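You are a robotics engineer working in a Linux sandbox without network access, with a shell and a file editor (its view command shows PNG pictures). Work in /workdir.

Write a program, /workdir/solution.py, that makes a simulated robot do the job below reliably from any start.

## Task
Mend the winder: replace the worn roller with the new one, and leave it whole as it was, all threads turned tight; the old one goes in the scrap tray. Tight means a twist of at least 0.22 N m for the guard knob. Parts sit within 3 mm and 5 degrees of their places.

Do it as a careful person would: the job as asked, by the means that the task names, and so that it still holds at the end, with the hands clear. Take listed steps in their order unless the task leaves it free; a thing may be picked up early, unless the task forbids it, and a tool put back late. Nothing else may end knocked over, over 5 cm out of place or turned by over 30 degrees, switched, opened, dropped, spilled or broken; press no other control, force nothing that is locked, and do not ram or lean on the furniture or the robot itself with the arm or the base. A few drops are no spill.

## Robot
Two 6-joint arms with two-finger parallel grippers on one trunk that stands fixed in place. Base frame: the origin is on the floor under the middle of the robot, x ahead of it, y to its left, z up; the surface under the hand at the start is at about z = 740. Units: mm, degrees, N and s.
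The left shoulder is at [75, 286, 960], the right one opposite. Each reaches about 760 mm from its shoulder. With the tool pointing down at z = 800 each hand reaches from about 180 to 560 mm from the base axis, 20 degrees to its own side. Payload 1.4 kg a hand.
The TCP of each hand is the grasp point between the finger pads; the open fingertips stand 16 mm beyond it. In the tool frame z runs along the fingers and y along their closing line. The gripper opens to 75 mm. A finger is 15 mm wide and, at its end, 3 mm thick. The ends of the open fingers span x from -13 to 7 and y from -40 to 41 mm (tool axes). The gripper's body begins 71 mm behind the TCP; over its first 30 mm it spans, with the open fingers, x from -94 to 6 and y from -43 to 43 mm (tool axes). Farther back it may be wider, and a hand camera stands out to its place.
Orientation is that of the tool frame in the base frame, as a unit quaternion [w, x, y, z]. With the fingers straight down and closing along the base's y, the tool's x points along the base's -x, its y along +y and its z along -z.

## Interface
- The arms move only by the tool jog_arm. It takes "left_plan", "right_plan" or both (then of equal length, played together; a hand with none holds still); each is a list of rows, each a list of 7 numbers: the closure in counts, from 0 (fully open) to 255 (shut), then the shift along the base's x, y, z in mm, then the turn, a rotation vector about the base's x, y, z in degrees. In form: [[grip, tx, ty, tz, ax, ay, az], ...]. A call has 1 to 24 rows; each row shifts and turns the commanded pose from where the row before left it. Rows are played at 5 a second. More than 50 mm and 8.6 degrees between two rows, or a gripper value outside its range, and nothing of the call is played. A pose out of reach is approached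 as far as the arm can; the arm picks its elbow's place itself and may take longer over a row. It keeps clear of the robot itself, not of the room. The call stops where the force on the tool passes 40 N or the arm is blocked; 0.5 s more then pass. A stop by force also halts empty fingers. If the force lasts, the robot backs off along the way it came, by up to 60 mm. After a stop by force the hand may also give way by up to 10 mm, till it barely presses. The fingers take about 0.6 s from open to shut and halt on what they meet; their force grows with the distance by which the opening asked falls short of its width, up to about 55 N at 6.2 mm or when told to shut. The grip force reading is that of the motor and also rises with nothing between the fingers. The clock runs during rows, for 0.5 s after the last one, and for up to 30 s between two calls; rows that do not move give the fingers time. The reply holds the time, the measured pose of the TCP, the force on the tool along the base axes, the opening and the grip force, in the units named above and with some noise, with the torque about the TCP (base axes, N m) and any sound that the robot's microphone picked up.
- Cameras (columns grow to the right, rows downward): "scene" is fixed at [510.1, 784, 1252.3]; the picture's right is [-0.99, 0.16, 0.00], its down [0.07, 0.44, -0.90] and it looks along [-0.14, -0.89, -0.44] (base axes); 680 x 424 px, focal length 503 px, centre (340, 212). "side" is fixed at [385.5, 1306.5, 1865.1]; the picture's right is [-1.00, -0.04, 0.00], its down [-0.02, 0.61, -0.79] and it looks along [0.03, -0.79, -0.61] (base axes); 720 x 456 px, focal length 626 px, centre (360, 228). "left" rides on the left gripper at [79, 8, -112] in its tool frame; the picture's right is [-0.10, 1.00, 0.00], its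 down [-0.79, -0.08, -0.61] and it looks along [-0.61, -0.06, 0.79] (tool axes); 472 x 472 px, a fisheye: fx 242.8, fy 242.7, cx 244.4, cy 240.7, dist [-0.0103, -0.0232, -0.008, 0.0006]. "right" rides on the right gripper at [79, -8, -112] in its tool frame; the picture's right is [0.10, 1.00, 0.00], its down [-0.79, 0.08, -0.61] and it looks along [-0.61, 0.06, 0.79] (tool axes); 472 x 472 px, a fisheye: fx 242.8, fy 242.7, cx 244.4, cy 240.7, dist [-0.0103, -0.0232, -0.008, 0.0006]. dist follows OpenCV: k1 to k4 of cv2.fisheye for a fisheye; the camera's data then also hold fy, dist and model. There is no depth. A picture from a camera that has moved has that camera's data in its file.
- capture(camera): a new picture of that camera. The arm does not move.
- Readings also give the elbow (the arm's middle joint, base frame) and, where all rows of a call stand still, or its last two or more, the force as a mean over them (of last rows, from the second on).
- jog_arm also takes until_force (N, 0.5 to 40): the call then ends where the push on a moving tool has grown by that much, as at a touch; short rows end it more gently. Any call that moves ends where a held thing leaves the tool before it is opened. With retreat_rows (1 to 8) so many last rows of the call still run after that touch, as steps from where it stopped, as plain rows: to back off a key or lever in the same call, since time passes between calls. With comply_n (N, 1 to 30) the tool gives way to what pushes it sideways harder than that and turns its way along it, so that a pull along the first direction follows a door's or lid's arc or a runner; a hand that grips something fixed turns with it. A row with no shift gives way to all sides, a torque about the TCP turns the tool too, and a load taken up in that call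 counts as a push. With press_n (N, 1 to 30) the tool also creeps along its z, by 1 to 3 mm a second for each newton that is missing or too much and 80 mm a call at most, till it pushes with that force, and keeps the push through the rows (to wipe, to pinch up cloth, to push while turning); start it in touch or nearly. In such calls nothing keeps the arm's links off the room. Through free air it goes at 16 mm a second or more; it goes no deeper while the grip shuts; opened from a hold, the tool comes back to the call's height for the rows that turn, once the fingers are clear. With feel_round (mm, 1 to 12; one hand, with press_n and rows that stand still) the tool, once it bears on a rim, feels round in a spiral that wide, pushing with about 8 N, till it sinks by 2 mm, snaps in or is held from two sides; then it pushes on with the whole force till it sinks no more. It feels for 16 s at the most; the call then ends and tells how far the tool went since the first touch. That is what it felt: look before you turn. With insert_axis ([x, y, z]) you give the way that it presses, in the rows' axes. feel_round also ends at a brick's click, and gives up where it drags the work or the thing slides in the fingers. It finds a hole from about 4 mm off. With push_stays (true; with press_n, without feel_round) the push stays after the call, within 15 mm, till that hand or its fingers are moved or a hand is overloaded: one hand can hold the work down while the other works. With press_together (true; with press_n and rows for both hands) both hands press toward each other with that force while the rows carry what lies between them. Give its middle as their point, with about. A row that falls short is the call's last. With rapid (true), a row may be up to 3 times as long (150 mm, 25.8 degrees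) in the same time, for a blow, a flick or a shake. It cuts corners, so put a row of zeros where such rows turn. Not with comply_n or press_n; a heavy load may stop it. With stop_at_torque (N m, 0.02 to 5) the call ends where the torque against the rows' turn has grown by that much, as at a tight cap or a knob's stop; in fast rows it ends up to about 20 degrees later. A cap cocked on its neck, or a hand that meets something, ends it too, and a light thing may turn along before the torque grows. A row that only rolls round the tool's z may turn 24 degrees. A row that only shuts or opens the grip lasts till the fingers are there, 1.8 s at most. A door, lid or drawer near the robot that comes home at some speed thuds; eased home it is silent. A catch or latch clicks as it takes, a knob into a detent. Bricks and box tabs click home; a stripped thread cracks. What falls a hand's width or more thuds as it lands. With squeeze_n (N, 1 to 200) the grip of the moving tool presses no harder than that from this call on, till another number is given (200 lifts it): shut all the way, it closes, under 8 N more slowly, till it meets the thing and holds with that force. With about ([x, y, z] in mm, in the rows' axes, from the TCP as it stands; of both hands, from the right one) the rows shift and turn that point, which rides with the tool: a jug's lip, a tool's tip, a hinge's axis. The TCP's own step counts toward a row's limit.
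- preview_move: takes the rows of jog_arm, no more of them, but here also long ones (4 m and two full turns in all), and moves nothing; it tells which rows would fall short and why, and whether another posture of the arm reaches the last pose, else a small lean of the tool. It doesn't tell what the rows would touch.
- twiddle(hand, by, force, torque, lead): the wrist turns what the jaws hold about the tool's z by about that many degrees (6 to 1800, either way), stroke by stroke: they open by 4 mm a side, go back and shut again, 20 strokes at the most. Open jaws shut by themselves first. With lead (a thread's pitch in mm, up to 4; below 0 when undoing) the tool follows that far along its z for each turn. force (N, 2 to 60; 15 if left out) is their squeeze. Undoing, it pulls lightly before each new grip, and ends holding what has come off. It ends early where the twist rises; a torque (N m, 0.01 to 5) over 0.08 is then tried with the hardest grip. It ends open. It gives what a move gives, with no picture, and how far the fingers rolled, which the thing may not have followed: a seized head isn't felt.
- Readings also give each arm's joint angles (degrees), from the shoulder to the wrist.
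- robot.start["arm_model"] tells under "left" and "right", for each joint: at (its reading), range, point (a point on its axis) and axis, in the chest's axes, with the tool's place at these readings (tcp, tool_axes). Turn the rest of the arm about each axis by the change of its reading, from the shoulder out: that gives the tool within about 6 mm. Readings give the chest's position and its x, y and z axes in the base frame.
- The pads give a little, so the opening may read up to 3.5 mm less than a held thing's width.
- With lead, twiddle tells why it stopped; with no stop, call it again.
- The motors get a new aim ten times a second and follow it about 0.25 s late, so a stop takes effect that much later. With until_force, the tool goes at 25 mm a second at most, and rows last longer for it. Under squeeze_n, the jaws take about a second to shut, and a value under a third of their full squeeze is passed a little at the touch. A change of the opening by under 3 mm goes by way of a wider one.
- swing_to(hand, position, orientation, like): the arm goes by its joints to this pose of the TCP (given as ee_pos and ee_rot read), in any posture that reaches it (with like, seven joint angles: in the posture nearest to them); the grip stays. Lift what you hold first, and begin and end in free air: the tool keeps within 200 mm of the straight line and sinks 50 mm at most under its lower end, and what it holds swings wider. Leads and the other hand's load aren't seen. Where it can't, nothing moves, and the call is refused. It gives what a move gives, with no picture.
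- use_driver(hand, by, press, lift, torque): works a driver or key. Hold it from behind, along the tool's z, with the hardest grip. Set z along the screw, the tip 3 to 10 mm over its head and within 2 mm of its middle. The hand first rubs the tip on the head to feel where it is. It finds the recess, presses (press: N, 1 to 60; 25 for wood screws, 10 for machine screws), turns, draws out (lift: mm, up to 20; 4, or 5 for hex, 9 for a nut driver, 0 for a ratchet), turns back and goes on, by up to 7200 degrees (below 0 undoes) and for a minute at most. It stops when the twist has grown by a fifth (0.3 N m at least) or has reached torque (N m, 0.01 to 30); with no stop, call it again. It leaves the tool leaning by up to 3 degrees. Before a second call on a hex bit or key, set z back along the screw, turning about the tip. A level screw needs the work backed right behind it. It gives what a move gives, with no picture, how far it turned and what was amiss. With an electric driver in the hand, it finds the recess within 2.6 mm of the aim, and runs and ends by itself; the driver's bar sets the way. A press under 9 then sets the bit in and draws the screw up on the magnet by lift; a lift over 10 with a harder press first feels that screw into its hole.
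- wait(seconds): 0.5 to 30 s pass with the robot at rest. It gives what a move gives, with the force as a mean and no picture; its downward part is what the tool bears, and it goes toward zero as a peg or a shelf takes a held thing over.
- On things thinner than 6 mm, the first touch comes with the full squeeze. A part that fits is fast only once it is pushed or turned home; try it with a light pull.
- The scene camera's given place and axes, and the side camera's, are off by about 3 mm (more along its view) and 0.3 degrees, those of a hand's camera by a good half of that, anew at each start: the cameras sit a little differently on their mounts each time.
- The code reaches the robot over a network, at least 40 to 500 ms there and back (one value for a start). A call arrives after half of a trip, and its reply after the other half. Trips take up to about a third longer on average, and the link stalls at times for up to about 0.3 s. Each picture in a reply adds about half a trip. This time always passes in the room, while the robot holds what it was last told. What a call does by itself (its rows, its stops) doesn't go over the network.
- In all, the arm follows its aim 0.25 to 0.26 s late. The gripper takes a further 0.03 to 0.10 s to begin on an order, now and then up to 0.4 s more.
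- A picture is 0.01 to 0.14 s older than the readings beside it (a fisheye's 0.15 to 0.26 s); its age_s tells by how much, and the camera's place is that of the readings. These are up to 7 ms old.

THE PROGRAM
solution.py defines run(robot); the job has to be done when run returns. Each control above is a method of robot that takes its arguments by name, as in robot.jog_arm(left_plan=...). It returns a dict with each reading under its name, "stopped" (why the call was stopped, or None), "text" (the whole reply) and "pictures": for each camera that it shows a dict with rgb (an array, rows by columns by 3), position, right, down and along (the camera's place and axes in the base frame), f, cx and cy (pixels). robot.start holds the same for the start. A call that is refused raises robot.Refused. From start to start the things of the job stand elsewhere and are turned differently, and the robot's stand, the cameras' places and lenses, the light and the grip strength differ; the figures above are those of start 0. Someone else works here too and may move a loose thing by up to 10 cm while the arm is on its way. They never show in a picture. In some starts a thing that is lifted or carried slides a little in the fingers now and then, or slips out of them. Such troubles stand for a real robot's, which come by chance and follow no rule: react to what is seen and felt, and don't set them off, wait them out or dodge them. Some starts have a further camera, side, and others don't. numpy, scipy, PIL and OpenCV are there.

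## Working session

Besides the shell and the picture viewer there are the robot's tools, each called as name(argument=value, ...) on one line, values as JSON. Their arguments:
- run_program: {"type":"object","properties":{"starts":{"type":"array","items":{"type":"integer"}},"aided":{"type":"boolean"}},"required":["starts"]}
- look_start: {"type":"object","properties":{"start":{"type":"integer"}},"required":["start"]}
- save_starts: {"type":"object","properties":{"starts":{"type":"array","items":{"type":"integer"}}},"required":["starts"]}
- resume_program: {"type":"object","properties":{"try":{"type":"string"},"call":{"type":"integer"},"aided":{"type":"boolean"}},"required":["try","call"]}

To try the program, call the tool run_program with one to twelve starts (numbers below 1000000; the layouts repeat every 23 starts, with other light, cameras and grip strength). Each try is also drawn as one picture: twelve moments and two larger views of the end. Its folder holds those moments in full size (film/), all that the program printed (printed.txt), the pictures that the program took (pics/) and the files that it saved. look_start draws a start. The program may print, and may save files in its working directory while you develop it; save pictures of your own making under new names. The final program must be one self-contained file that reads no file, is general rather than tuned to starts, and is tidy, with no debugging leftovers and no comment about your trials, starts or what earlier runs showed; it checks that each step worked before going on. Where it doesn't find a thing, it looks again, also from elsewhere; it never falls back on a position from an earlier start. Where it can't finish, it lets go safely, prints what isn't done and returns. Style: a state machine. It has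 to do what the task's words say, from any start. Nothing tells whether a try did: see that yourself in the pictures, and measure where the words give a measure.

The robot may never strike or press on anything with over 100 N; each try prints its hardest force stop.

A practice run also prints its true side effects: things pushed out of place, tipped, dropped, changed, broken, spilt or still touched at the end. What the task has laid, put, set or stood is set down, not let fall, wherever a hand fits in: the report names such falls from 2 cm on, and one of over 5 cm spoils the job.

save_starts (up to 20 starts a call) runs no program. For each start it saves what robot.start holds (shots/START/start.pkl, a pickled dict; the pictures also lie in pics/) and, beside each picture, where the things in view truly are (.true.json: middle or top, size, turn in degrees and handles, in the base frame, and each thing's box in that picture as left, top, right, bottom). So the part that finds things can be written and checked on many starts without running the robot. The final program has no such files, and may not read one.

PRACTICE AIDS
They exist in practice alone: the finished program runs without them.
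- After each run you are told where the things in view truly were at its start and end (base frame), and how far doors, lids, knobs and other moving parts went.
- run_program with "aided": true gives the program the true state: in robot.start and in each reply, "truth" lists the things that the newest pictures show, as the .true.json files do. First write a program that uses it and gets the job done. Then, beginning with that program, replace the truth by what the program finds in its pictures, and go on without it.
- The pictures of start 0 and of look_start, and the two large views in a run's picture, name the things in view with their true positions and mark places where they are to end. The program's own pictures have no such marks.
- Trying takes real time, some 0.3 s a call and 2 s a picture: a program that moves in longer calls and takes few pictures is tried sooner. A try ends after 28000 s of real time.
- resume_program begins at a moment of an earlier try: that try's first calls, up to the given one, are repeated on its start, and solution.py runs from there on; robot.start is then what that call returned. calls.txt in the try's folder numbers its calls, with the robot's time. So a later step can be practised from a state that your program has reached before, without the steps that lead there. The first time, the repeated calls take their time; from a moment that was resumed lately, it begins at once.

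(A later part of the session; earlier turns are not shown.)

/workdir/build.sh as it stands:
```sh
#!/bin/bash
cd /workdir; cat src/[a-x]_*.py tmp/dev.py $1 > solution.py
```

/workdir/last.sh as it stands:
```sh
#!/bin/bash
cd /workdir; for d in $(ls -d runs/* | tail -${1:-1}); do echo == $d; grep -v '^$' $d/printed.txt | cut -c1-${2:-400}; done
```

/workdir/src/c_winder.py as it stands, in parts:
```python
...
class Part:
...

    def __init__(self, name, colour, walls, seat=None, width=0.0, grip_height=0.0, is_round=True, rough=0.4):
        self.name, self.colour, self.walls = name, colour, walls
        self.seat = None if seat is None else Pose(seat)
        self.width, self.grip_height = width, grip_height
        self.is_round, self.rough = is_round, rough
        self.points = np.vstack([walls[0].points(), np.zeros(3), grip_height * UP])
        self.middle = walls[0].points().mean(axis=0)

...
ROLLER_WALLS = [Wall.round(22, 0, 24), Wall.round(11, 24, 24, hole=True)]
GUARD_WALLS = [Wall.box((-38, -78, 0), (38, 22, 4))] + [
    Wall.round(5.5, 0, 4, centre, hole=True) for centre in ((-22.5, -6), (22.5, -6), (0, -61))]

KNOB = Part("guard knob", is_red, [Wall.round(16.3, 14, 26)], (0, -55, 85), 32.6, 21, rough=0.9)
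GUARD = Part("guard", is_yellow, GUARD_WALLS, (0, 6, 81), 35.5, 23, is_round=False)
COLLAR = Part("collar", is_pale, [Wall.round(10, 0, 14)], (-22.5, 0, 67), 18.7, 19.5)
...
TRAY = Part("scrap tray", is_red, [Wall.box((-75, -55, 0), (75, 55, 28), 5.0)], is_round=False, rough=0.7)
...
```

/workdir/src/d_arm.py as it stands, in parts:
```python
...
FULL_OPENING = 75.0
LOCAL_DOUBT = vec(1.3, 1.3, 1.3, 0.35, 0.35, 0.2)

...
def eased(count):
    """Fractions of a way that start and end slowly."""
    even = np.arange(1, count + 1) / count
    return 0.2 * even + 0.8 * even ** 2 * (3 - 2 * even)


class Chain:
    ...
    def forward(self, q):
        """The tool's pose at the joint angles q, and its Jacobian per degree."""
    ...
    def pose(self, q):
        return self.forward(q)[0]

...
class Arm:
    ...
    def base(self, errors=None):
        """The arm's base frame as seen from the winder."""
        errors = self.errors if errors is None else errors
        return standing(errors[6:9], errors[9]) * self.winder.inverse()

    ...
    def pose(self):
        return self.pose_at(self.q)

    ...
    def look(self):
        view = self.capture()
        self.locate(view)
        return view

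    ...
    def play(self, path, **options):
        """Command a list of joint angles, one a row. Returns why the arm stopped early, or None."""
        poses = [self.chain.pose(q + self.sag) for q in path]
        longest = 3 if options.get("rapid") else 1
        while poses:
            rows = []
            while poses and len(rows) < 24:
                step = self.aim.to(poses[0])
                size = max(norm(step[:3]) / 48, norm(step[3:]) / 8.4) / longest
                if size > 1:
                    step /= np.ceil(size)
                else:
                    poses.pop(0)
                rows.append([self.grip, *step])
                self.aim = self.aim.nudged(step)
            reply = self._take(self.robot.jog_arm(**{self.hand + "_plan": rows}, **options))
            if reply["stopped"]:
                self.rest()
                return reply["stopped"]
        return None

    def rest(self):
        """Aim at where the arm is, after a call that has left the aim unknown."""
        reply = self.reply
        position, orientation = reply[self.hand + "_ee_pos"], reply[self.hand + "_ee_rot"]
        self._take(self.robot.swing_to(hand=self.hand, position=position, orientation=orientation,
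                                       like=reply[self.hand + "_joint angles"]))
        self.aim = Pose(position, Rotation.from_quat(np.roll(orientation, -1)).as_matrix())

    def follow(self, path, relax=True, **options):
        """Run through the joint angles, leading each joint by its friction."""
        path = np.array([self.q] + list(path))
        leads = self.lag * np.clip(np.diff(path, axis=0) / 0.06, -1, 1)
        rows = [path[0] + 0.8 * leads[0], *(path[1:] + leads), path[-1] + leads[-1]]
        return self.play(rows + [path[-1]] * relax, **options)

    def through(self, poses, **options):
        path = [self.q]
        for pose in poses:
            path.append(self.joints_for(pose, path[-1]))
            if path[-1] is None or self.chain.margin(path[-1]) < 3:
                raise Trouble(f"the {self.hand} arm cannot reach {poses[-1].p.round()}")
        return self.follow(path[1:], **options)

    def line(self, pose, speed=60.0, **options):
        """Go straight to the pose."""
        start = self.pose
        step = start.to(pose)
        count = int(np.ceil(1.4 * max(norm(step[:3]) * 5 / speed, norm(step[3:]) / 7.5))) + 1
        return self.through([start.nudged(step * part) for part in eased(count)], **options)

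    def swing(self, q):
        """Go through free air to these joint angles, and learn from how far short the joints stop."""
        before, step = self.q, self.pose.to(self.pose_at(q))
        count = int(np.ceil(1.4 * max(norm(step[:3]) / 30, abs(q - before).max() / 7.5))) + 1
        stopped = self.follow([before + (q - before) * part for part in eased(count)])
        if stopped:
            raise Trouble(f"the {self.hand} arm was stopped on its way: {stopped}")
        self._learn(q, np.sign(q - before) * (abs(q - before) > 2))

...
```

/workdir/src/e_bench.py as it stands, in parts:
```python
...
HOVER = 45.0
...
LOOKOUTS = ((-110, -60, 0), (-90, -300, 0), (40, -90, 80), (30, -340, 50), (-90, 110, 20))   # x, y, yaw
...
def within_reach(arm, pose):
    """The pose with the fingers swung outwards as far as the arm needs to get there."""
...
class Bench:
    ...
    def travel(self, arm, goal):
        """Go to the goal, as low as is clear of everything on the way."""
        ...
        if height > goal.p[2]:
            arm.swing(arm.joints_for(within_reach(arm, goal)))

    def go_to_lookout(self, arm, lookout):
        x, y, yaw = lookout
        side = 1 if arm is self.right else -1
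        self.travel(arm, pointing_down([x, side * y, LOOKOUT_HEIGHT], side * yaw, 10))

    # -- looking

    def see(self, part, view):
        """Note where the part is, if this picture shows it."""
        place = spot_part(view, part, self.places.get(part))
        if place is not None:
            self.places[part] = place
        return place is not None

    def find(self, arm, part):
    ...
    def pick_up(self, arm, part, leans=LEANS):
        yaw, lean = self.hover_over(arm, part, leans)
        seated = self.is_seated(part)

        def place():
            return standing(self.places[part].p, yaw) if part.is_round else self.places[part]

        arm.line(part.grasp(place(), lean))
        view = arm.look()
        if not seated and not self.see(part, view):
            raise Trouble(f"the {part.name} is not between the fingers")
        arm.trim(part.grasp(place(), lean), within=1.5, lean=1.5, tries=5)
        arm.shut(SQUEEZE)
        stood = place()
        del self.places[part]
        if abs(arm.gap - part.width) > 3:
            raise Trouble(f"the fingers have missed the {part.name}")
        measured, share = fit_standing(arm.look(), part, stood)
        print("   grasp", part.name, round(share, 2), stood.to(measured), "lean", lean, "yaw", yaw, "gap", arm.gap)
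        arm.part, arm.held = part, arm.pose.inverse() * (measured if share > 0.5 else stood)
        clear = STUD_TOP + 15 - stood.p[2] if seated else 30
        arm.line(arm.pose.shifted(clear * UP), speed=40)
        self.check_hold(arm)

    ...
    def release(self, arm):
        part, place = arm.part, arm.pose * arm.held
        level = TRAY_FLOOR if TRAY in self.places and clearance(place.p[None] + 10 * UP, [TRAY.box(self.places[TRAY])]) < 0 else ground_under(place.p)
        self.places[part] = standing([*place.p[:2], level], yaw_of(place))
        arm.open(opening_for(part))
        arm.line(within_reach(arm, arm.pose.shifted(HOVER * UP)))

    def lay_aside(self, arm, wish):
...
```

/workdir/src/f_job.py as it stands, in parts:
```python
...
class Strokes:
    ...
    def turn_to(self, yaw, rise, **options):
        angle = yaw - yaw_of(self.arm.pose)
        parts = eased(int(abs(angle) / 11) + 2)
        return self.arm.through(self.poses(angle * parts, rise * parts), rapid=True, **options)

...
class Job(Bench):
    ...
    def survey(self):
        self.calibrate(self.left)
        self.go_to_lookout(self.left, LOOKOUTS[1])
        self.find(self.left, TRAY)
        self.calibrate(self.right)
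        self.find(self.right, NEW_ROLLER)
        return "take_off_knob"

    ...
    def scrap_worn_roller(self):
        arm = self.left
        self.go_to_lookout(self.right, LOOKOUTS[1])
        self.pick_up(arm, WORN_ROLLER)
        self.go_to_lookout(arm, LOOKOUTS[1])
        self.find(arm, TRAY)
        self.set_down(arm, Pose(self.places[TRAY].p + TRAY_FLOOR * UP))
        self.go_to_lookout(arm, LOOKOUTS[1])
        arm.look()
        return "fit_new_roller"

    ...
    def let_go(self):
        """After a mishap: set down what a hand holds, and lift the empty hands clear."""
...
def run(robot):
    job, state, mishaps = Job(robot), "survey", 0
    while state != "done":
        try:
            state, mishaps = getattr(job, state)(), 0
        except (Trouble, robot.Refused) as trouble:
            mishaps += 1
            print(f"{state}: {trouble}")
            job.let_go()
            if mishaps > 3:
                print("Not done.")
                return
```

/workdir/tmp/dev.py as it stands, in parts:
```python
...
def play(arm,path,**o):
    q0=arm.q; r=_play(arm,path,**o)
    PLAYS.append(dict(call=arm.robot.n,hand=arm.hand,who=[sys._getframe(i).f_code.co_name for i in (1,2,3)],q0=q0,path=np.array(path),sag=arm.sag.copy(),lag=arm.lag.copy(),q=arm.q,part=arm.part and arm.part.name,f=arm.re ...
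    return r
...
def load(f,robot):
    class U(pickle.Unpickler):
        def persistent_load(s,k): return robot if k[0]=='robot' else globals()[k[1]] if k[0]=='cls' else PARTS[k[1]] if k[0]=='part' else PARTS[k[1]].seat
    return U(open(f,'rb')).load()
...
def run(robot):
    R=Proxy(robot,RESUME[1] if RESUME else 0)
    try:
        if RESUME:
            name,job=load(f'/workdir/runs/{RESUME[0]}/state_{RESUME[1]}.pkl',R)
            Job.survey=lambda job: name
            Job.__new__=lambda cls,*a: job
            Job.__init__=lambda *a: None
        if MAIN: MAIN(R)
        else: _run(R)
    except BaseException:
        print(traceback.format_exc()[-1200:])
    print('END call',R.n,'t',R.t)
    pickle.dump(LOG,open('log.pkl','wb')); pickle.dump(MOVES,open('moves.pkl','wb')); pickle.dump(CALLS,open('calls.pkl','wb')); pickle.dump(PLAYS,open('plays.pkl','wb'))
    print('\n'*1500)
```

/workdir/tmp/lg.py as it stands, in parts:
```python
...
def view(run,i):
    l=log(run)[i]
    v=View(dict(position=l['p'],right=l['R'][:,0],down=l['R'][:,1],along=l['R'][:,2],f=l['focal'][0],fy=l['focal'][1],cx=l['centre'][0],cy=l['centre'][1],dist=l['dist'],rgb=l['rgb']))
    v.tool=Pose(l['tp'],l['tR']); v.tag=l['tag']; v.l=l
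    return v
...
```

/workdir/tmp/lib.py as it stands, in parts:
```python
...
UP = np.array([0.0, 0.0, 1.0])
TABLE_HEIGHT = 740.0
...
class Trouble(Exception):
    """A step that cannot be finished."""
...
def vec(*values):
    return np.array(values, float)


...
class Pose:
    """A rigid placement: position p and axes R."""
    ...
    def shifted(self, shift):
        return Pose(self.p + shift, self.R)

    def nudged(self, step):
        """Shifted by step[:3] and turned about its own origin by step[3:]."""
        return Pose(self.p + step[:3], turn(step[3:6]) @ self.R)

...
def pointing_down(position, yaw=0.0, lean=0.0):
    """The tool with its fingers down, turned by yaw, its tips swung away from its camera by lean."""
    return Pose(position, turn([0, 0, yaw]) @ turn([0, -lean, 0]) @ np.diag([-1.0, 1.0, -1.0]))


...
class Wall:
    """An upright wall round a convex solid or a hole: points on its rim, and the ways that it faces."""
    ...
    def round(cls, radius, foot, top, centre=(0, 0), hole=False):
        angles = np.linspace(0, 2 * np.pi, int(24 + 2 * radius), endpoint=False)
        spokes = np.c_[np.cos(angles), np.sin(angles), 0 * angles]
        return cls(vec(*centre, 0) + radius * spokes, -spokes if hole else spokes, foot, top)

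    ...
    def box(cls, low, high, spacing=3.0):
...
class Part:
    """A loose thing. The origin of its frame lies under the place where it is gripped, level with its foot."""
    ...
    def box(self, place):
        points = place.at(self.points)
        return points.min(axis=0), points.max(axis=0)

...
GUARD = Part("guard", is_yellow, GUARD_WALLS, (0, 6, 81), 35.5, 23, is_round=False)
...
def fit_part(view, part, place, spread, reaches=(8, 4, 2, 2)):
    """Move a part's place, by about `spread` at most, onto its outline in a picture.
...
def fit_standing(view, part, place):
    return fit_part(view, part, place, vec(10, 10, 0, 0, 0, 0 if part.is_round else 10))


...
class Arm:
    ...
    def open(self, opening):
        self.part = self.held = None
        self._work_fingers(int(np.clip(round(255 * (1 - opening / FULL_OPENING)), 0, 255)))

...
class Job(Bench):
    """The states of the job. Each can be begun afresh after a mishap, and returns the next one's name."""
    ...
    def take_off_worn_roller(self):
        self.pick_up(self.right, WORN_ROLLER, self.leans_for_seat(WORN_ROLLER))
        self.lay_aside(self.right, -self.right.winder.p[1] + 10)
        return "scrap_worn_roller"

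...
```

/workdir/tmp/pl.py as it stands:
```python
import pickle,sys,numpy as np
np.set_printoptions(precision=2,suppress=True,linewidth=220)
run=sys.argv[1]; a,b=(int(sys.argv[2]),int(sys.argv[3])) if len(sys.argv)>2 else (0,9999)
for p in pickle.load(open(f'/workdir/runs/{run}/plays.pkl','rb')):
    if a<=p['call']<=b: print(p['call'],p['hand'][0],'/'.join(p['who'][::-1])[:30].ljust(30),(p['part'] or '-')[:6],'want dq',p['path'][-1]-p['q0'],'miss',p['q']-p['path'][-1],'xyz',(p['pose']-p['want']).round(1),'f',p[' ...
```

View /workdir/tmp/o.png

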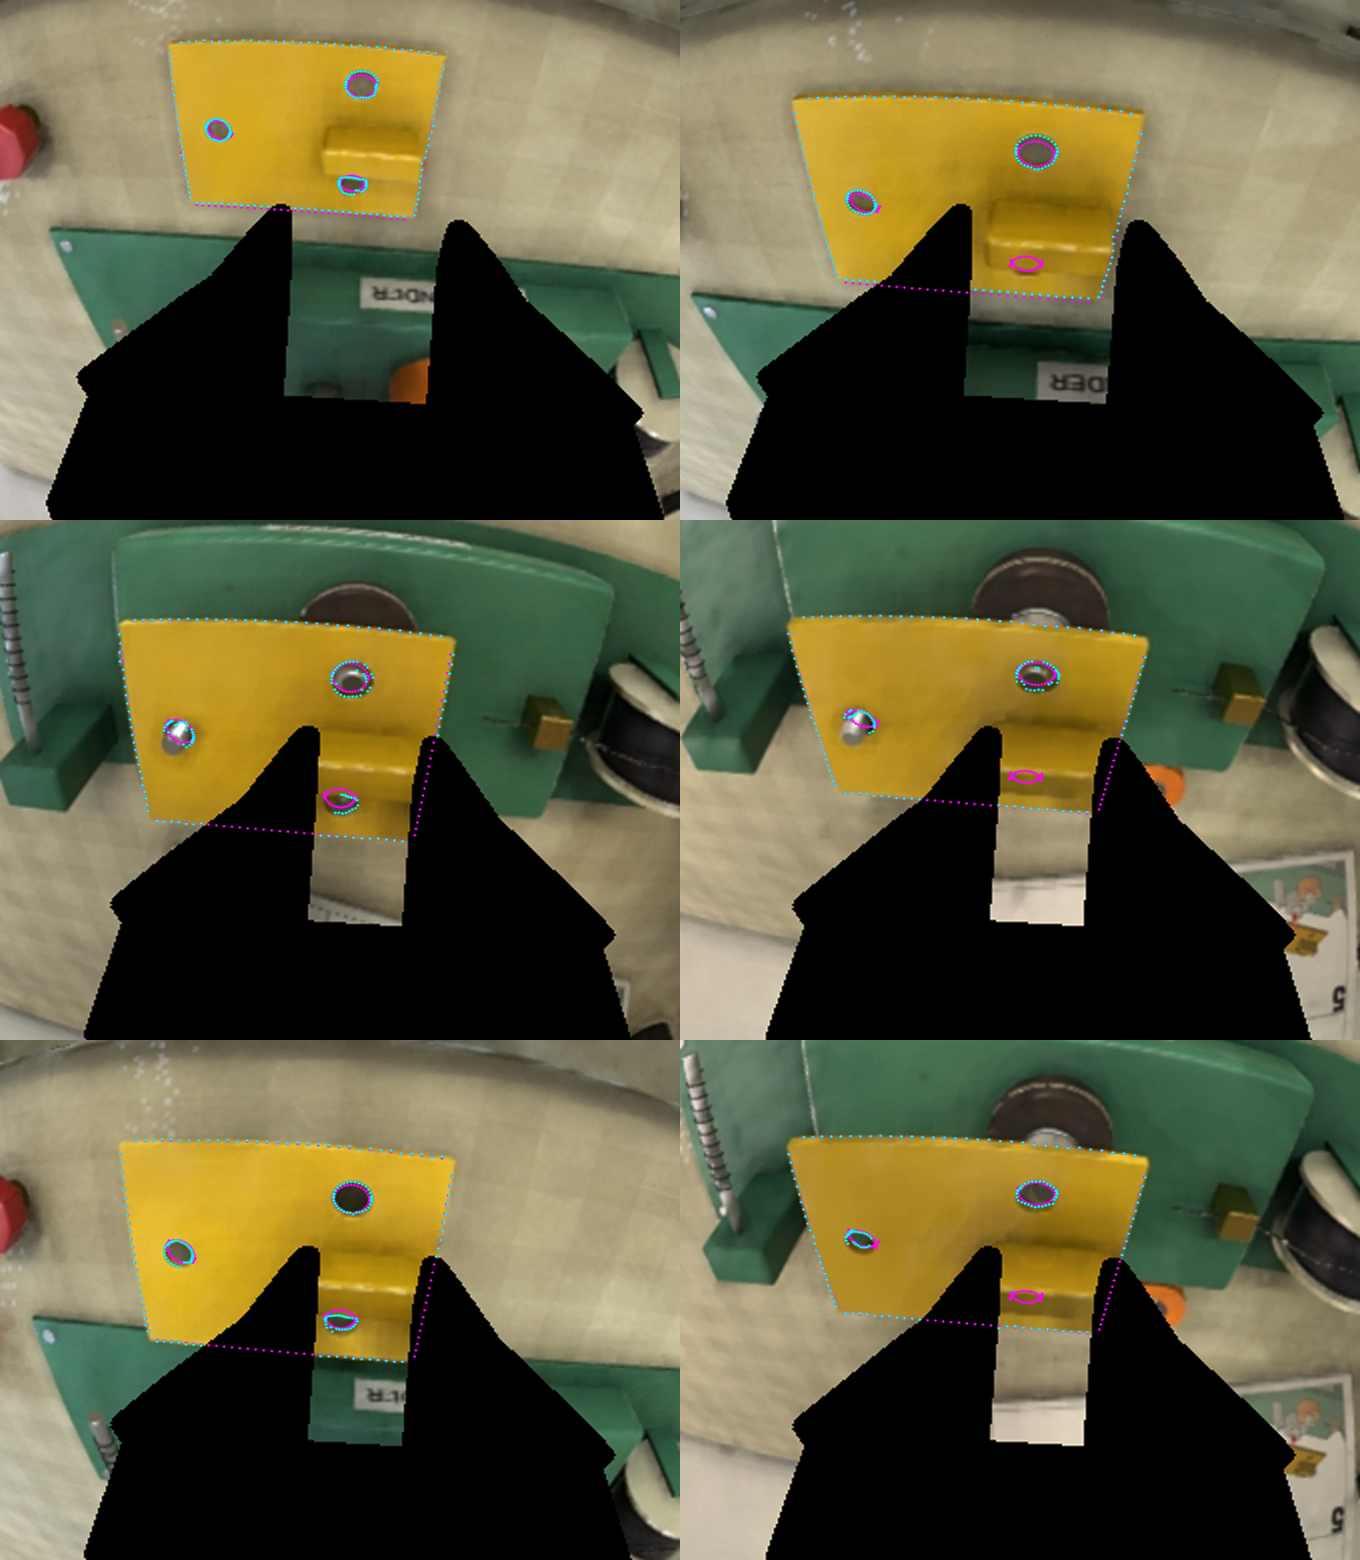

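```bash
cd /workdir/tmp && cat > g1.py <<'EOF'
from lg import *
import itertools
V=[]
for r,i,pl in (('014_start0',48,Pose([-130,-42,0])),('014_start0',49,Pose([-130,-42,0])),('014_start0',52,Pose([-130,-42,0])),('014_start0',12,GUARD.seat),('014_start0',14,GUARD.seat),('014_start4',14,GUARD.seat),('014_start0',17,None),('014_start4',15,None),('014_start9',15,None),('014_start21',17,None),('014_start21',15,None)):
    v=view(r,i)
    if pl is None: pl=v.tool*Pose(*v.l['held'])
    V.append((v,fit_standing(v,GUARD,pl)[0]))
def mk(t,rad,h0,h1,hw=38,y0=-78,y1=22,holes=((-22.5,-6),(0,-61))):
    return Part('g',is_yellow,[Wall.box((-hw,y0,0),(hw,y1,t))]+[Wall.round(rad,h0,h1,c,hole=True) for c in holes],is_round=False)
res=[]
for t,rad,(h0,h1) in itertools.product((3,4),(5.5,6,6.5),((0,4),(1,3),(0,3),(2,2))):
    P=mk(t,rad,h0,h1); s=[fit_part(v,P,p,vec(3,3,1,0,0,3),(3,2,2))[1] for v,p in V]
    res.append((np.mean(s),t,rad,h0,h1,np.round(s,2)))
for r in sorted(res,key=lambda r:-r[0])[:8]: print(r)
EOF
python g1.py; python - <<'EOF'
import json,glob
f=glob.glob('/workdir/shots/0/**/*right*.true.json',recursive=True)[0]
for t in json.load(open(f)) if isinstance(json.load(open(f)),list) else json.load(open(f)).get('things',[]): print(t)
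EOF
```

```text
(np.float64(0.7985265316964317), 3, 5.5, 1, 3, array([0.92, 0.72, 0.86, 0.73, 0.75, 0.75, 0.86, 0.78, 0.78, 0.79, 0.85]))
(np.float64(0.782092487037555), 3, 6, 0, 4, array([0.88, 0.67, 0.86, 0.8 , 0.76, 0.74, 0.8 , 0.78, 0.77, 0.71, 0.82]))
(np.float64(0.7636910112948048), 3, 5.5, 2, 2, array([0.91, 0.73, 0.84, 0.8 , 0.72, 0.68, 0.81, 0.73, 0.71, 0.68, 0.81]))
(np.float64(0.7635946677215745), 3, 5.5, 0, 3, array([0.84, 0.56, 0.78, 0.72, 0.75, 0.76, 0.85, 0.79, 0.79, 0.75, 0.8 ]))
(np.float64(0.7590266739955432), 3, 6, 1, 3, array([0.92, 0.77, 0.88, 0.82, 0.73, 0.72, 0.74, 0.69, 0.68, 0.63, 0.76]))
(np.float64(0.7495541903088476), 3, 6, 0, 3, array([0.91, 0.72, 0.84, 0.77, 0.71, 0.7 , 0.74, 0.73, 0.69, 0.66, 0.78]))
(np.float64(0.736456834497626), 3, 5.5, 0, 4, array([0.82, 0.52, 0.77, 0.73, 0.7 , 0.66, 0.82, 0.79, 0.78, 0.67, 0.84]))
(np.float64(0.7275111738604365), 4, 5.5, 1, 3, array([0.78, 0.64, 0.68, 0.72, 0.73, 0.68, 0.79, 0.78, 0.71, 0.69, 0.8 ]))
{'name': 'roller', 'centre': [389.0, -334.0, 752.0], 'size': [44.0, 44.0, 24.0], 'yaw': -133.0, 'tilt': 0, 'foot_top_z': [740.0, 764.0], 'box': [121, 183, 150, 214]}
{'name': 'idler wheel', 'centre': [458.0, -50.0, 795.0], 'size': [44.0, 44.0, 24.0], 'yaw': -90.0, 'tilt': 0, 'foot_top_z': [783.0, 807.0]}
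{'name': 'roller guard', 'centre': [435.0, -72.0, 833.0], 'size': [100.0, 76.0, 24.0], 'yaw': -90.0, 'tilt': 0, 'foot_top_z': [821.0, 845.0], 'box': [257, 229, 329, 273]}
{'name': 'guard knob', 'centre': [435.0, -105.0, 838.0], 'size': [34.0, 34.0, 26.0], 'yaw': -90.0, 'tilt': 0, 'foot_top_z': [825.0, 851.0], 'box': [259, 247, 283, 273]}
{'name': 'worn roller', 'centre': [413.0, -50.0, 795.0], 'size': [44.0, 44.0, 24.0], 'yaw': -90.0, 'tilt': 0, 'foot_top_z': [783.0, 807.0], 'box': [290, 215, 319, 232]}
{'name': 'scrap tray', 'top': [435.0, 240.0, 744.0], 'size': [140.0, 100.0], 'yaw': 0.0}
{'name': 'scrap tray', 'centre': [435.0, 240.0, 754.0], 'size': [150.0, 110.0, 28.0], 'yaw': 0.0, 'tilt': 0, 'foot_top_z': [740.0, 768.0], 'box': [386, 202, 446, 272]}
```

```bash
cd /workdir && python - <<'EOF'
p='src/c_winder.py'
s=open(p).read()
old=s[s.index("GUARD_WALLS ="):s.index("KNOB = Part")]
s=s.replace(old,'''GUARD_WALLS = [Wall.box((-38, -78, 0), (38, 22, 3))] + [
    Wall.round(5.6, 0.8, 3, centre, hole=True) for centre in ((-22.5, -6), (0, -61))]

''')
open(p,'w').write(s)
EOF
cat > tmp/x.py <<'EOF'
RESUME=('014_start21',136)
def MAIN(R):
    job=Job(R)
    job.take_off_worn_roller()
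EOF
./build.sh tmp/x.py
```

```text
(no output)
```

resume_program(try="014_start21", call=136, aided=true)

```text
start 21: the program ran to its end; ended at 331 s after 22 calls; force stops 0; side effects: worn roller is still touched; picture: runs/017_start21/film.png
truly, at the start (base frame, mm): roller middle [249.0, -155.0, 752.0], turned 25.0 degrees; idler wheel middle [408.0, -150.0, 795.0], turned -90.0 degrees; roller guard middle [385.0, -172.0, 833.0], turned -90.0 degrees; guard knob middle [385.0, -205.0, 838.0], turned -90.0 degrees; worn roller middle [363.0, -150.0, 795.0], turned -90.0 degrees; scrap tray top [385.0, 140.0, 744.0], turned 0.0 degrees; scrap tray middle [385.0, 140.0, 754.0], turned 0.0 degrees
truly, at the end (base frame, mm): roller middle [249.0, -155.0, 752.0], turned 25.0 degrees; idler wheel middle [408.0, -150.0, 795.0], turned -90.0 degrees; spacer collar middle [351.0, -97.0, 787.0], turned 30.0 degrees; spacer collar middle [408.0, -150.0, 814.0], turned -90.0 degrees; roller guard middle [254.0, -468.0, 752.0], turned -90.0 degrees; guard knob middle [247.0, -348.0, 753.0], turned -61.0 degrees; worn roller middle [309.0, -25.0, 791.0], turned -76.0 degrees; scrap tray top [385.0, 140.0, 744.0], turned 0.0 degrees; scrap tray middle [385.0, 140.0, 754.0], turned 0.0 degrees; leaflet middle [742.0, -126.0, 873.0], turned -85.0 degrees
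ller 0.84 [ 0.   -0.1   1.03 -0.    1.29  0.  ]
Traceback (most recent call last):
  File "solution.py", line 1319, in run
    if MAIN: MAIN(R)
             ~~~~^^^
  File "solution.py", line 1329, in MAIN
    job.take_off_worn_roller()
    ~~~~~~~~~~~~~~~~~~~~~~~~^^
  File "solution.py", line 1305, in g
    return f(job)
  File "solution.py", line 1174, in take_off_worn_roller
    self.lay_aside(self.right, -self.right.winder.p[1] + 10)
    ~~~~~~~~~~~~~~^^^^^^^^^^^^^^^^^^^^^^^^^^^^^^^^^^^^^^^^^^
  File "solution.py", line 966, in lay_aside
    self.set_down(arm, self.free_spot(self.check_hold(arm), arm.part, wish))
    ~~~~~~~~~~~~~^^^^^^^^^^^^^^^^^^^^^^^^^^^^^^^^^^^^^^^^^^^^^^^^^^^^^^^^^^^
  File "solution.py", line 944, in set_down
    self.lower(arm, place)
    ~~~~~~~~~~^^^^^^^^^^^^
  File "solution.py", line 955, in lower
    raise Trouble(f"the {arm.part.name} does not go all the way down")
<run_path>.Trouble: the worn roller does not go all the way down

END call 158 t 331.3
```

```bash
cd /workdir && ./last.sh 1 420 | head -30; python tmp/pl.py $(ls runs | tail -1)
```

```text
== runs/017_start21
STATE take_off_worn_roller call 136 t 287.8 lag [0.88 1.53 1.17 1.03 0.92 1.12] sag [-0.07 -0.71  0.49 -0.2   0.1   0.14]
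  pic 0 call 141 r n 160 d 0.8 at [-20.   -1.  106.1] 0
  pic 1 call 143 r n 107 d 0.8 at [-23.3  -1.   61.8] 0
  pic 2 call 148 r n 104 d 1.0 at [-22.9   1.4  63.2] 0
   grasp worn roller 0.54 [ 0.13 -0.65 -0.    0.    0.   -0.  ] lean 0 yaw -0.0 gap 43.4
  pic 3 call 150 r n 178 d 0.4 at [-22.6   0.5 125.8] 0
   hold worn roller 0.82 [-1.34 -0.31  2.7  -0.02 -0.18 -0.  ]
  pic 4 call 151 r n 177 d 0.1 at [-22.6   0.5 125.8] 0
   hold worn roller 0.84 [-0.36 -0.09  0.34 -0.   -0.85 -0.  ]
   TEXT 152 ['right hand out of reach, approached as far as the arm can: row 9 (row 9: the arm would meet the other arm; short by 13.0 mm and 4.0 degrees)', "right joints allow a turn about the tool's z of: [110.0, 0.0]"]
   TEXT 153 ['right hand out of reach, approached as far as the arm can: row 9 (row 9: the arm would meet the other arm; short by 5.0 mm and 1.0 degrees)', "right joints allow a turn about the tool's z of: [110.0, 0.0]"]
  pic 5 call 154 r n 61 d 1.3 at [-95.5 126.7  54.3] 46
   hold worn roller 0.84 [ 0.   -0.1   1.03 -0.    1.29  0.  ]
Traceback (most recent call last):
  File "solution.py", line 1319, in run
    if MAIN: MAIN(R)
             ~~~~^^^
  File "solution.py", line 1329, in MAIN
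    job.take_off_worn_roller()
    ~~~~~~~~~~~~~~~~~~~~~~~~^^
  File "solution.py", line 1305, in g
    return f(job)
  File "solution.py", line 1174, in take_off_worn_roller
    self.lay_aside(self.right, -self.right.winder.p[1] + 10)
    ~~~~~~~~~~~~~~^^^^^^^^^^^^^^^^^^^^^^^^^^^^^^^^^^^^^^^^^^
  File "solution.py", line 966, in lay_aside
    self.set_down(arm, self.free_spot(self.check_hold(arm), arm.part, wish))
    ~~~~~~~~~~~~~^^^^^^^^^^^^^^^^^^^^^^^^^^^^^^^^^^^^^^^^^^^^^^^^^^^^^^^^^^^
  File "solution.py", line 944, in set_down
138 r travel/swing/follow            - want dq [-0.   -1.28 -1.74  3.02 -0.    0.  ] miss [-0.09  0.2  -0.54  0.19 -0.01 -0.1 ] xyz [1.9 0.9 1. ] f [0.2, 0.3, -0.5]
139 r travel/swing/follow            - want dq [-18.83   2.7   -4.06   0.75  -0.61 100.37] miss [-0.56  0.17 -0.57 -0.26  0.31 -0.37] xyz [ 5.5 -2.8  0.7] f [1.4, 0.5, 0.6]
140 r travel/swing/follow            - want dq [ 0.56  0.81  2.05 -2.19 -0.31  0.37] miss [-0.18  0.77 -0.56 -0.1   0.12  0.33] xyz [ 2.7 -0.2 -2.7] f [1.4, 1.0, -0.3]
142 r line/through/follow            - want dq [ 0.19  3.64  4.67 -8.47 -0.32 -0.3 ] miss [ 0.03  0.07  0.38 -0.3   0.01 -0.3 ] xyz [-1.4 -0.6 -1.8] f [-0.9, 0.0, -0.4]
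144 r pick_up/trim/_nudge            - want dq [ 0.   -0.38  0.    0.    0.    0.47] miss [-0.1   0.36  0.05 -0.13 -0.    0.44] xyz [-0.4 -0.5 -2.3] f [0.0, 0.1, -0.1]
145 r pick_up/trim/_nudge            - want dq [ 0.   -0.34  0.    0.   -0.37 -0.75] miss [-0.12  0.19  0.02 -0.01  0.18 -0.25] xyz [-0.  -1.6 -1.2] f [2.5, 1.0, -0.3]
146 r pick_up/trim/_nudge            - want dq [ 0.    0.    0.    0.   -0.43  0.29] miss [-0.01  0.06 -0.11  0.11  0.13  0.11] xyz [ 0.2 -0.3  0. ] f [-0.8, 0.5, 0.4]
149 r line/through/follow            worn r want dq [-0.   -5.97 -6.6  12.57 -0.    0.  ] miss [-0.25  0.22  0.26 -0.37 -0.08 -0.11] xyz [ 0.3 -1.3 -2.4] f [0.3, 0.9, -1.6]
152 r travel/swing/follow            worn r want dq [ 34.95   8.96  -9.07   0.59   0.1  -25.18] miss [-9.24 -1.67  2.13 -0.32 -0.4   6.18] xyz [ 39.  -38.9   3.1] f [-2.9, -3.6, -0.9]
153 r travel/swing/follow            worn r want dq [ 9.24  5.67  2.   -7.82  0.4  -6.18] miss [-8.89 -0.51  2.34 -0.18  0.42  4.78] xyz [ 36.4 -43.5  -4.1] f [-0.2, -1.2, -0.7]
155 r line/through/follow            worn r want dq [ 9.02  3.5  -0.39 -4.7  -0.3  -4.67] miss [-9.21 -1.95  0.16  3.71  3.    6.07] xyz [ 44.  -47.6  14.8] f [1.5, -2.3, 8.6]
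156 r line/through/follow            worn r want dq [-0.    2.64  1.04 -3.68  0.    0.  ] miss [-5.37 -2.23 -2.13  3.99 -7.82  6.8 ] xyz [ 9.2 -0.7 25. ] f [-7.3, 6.8, 11.4]
157 r line/through/follow            worn r want dq [ 0.    2.88  1.16 -4.04  0.   -0.  ] miss [-5.36 -0.8  -3.55  5.95 -9.92  7.3 ] xyz [ 6.1  2.7 28.7] f [-7.2, 9.3, 10.4]
158 r line/through/follow            worn r want dq [ 0.    3.41  1.17 -4.58  0.   -0.  ] miss [ -4.74   0.03  -4.78   8.95 -10.48   3.  ] xyz [ 3.4  0.5 36.3] f [-10.1, 6.8, 10.0]
```

```bash
cd /workdir && python - <<'EOF'
def sub(p,a,b,n=1):
    s=open(p).read(); assert s.count(a)>=1,(p,a); open(p,'w').write(s.replace(a,b) if n==0 else s.replace(a,b,n))
A='src/d_arm.py'
sub(A,'''LOCAL_DOUBT =''','''STIFFNESS = vec(1.4, 1.4, 1.4, 0.2, 0.2, 0.15)    # N m per degree
LOCAL_DOUBT =''')
sub(A,'''        """Command a list of joint angles, one a row. Returns why the arm stopped early, or None."""
        poses = [self.chain.pose(q + self.sag) for q in path]
''','''        """Command a list of joint angles, one a row, allowing for the weight in the hand."""
        levers = np.degrees(self.chain.forward(path[-1])[1][2]) / 1000
        offset = self.sag + (self.part.weight if self.part else 0) * levers / STIFFNESS
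        poses = [self.chain.pose(q + offset) for q in path]
''')
sub(A,'''            if reply["stopped"]:
                self.rest()
                return reply["stopped"]
        return None
''','''            if reply["stopped"] or "out of reach" in reply["text"]:
                self.rest()
                raise Trouble(f"the {self.hand} arm was stopped: {reply['stopped'] or 'out of reach'}")
''')
sub(A,"        return self.play(rows + [path[-1]] * relax, **options)","        self.play(rows + [path[-1]] * relax, **options)")
sub(A,"        return self.follow(path[1:], **options)","        self.follow(path[1:], **options)")
sub(A,"        return self.through([start.nudged(step * part) for part in eased(count)], **options)","""        self.through([start.nudged(step * part) for part in eased(count)], **options)""")
sub(A,'''        stopped = self.follow([before + (q - before) * part for part in eased(count)])
        if stopped:
            raise Trouble(f"the {self.hand} arm was stopped on its way: {stopped}")
''','''        self.follow([before + (q - before) * part for part in eased(count)])
''')
C='src/c_winder.py'
sub(C,"is_round=True, rough=0.4):","weight=0.0, is_round=True, rough=0.4):")
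sub(C,"self.width, self.grip_height = width, grip_height","self.width, self.grip_height, self.weight = width, grip_height, weight")
sub(C,"35.5, 23, is_round=False","35.5, 23, weight=2.0, is_round=False")
B='src/e_bench.py'
sub(B,'''    # -- looking
''','''    def park(self, arm):
        """Out to the arm's own side, where it is not in the other's way."""
        side = -1 if arm is self.right else 1
        self.travel(arm, arm.base() * pointing_down([300, side * 380, TABLE_HEIGHT + 220], lean=10))

    def lift(self, arm, height):
        """Raise the tool straight up to this height at least."""
        goal = Pose([*arm.pose.p[:2], height], arm.pose.R)
        for _ in range(3):
            if arm.pose.p[2] < height - 5:
                arm.line(within_reach(arm, goal), speed=40)

    # -- looking
''')
sub(B,"        arm.line(arm.pose.shifted(clear * UP), speed=40)\n","        self.lift(arm, arm.pose.p[2] + clear)\n")
sub(B,"        arm.line(within_reach(arm, arm.pose.shifted(HOVER * UP)))\n","        self.lift(arm, arm.pose.p[2] + HOVER)\n")
F='src/f_job.py'
sub(F,"        self.find(self.left, TRAY)\n","        self.find(self.left, TRAY)\n        self.park(self.left)\n")
sub(F,"        self.go_to_lookout(self.right, LOOKOUTS[1])\n","        self.park(self.right)\n")
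sub(F,"""        self.go_to_lookout(arm, LOOKOUTS[1])
        arm.look()
        return "fit_new_roller\"""","""        self.go_to_lookout(arm, LOOKOUTS[1])
        arm.look()
        self.park(arm)
        return "fit_new_roller\"""")
sub(F,"        return self.arm.through(self.poses(angle * parts","        self.arm.through(self.poses(angle * parts")
sub(F,"""            job.let_go()
            if mishaps > 3:""","""            job.let_go()
            if mishaps > 0:""")
EOF
sed -i 's/print(traceback.format_exc()\[-1200:\])/print("TRACE"," | ".join(l.strip() for l in traceback.format_exc().split("\\n") if "File" in l or "Error" in l or "Trouble" in l)[-700:])/' tmp/dev.py
./build.sh tmp/empty.py
```

```text
(no output)
```

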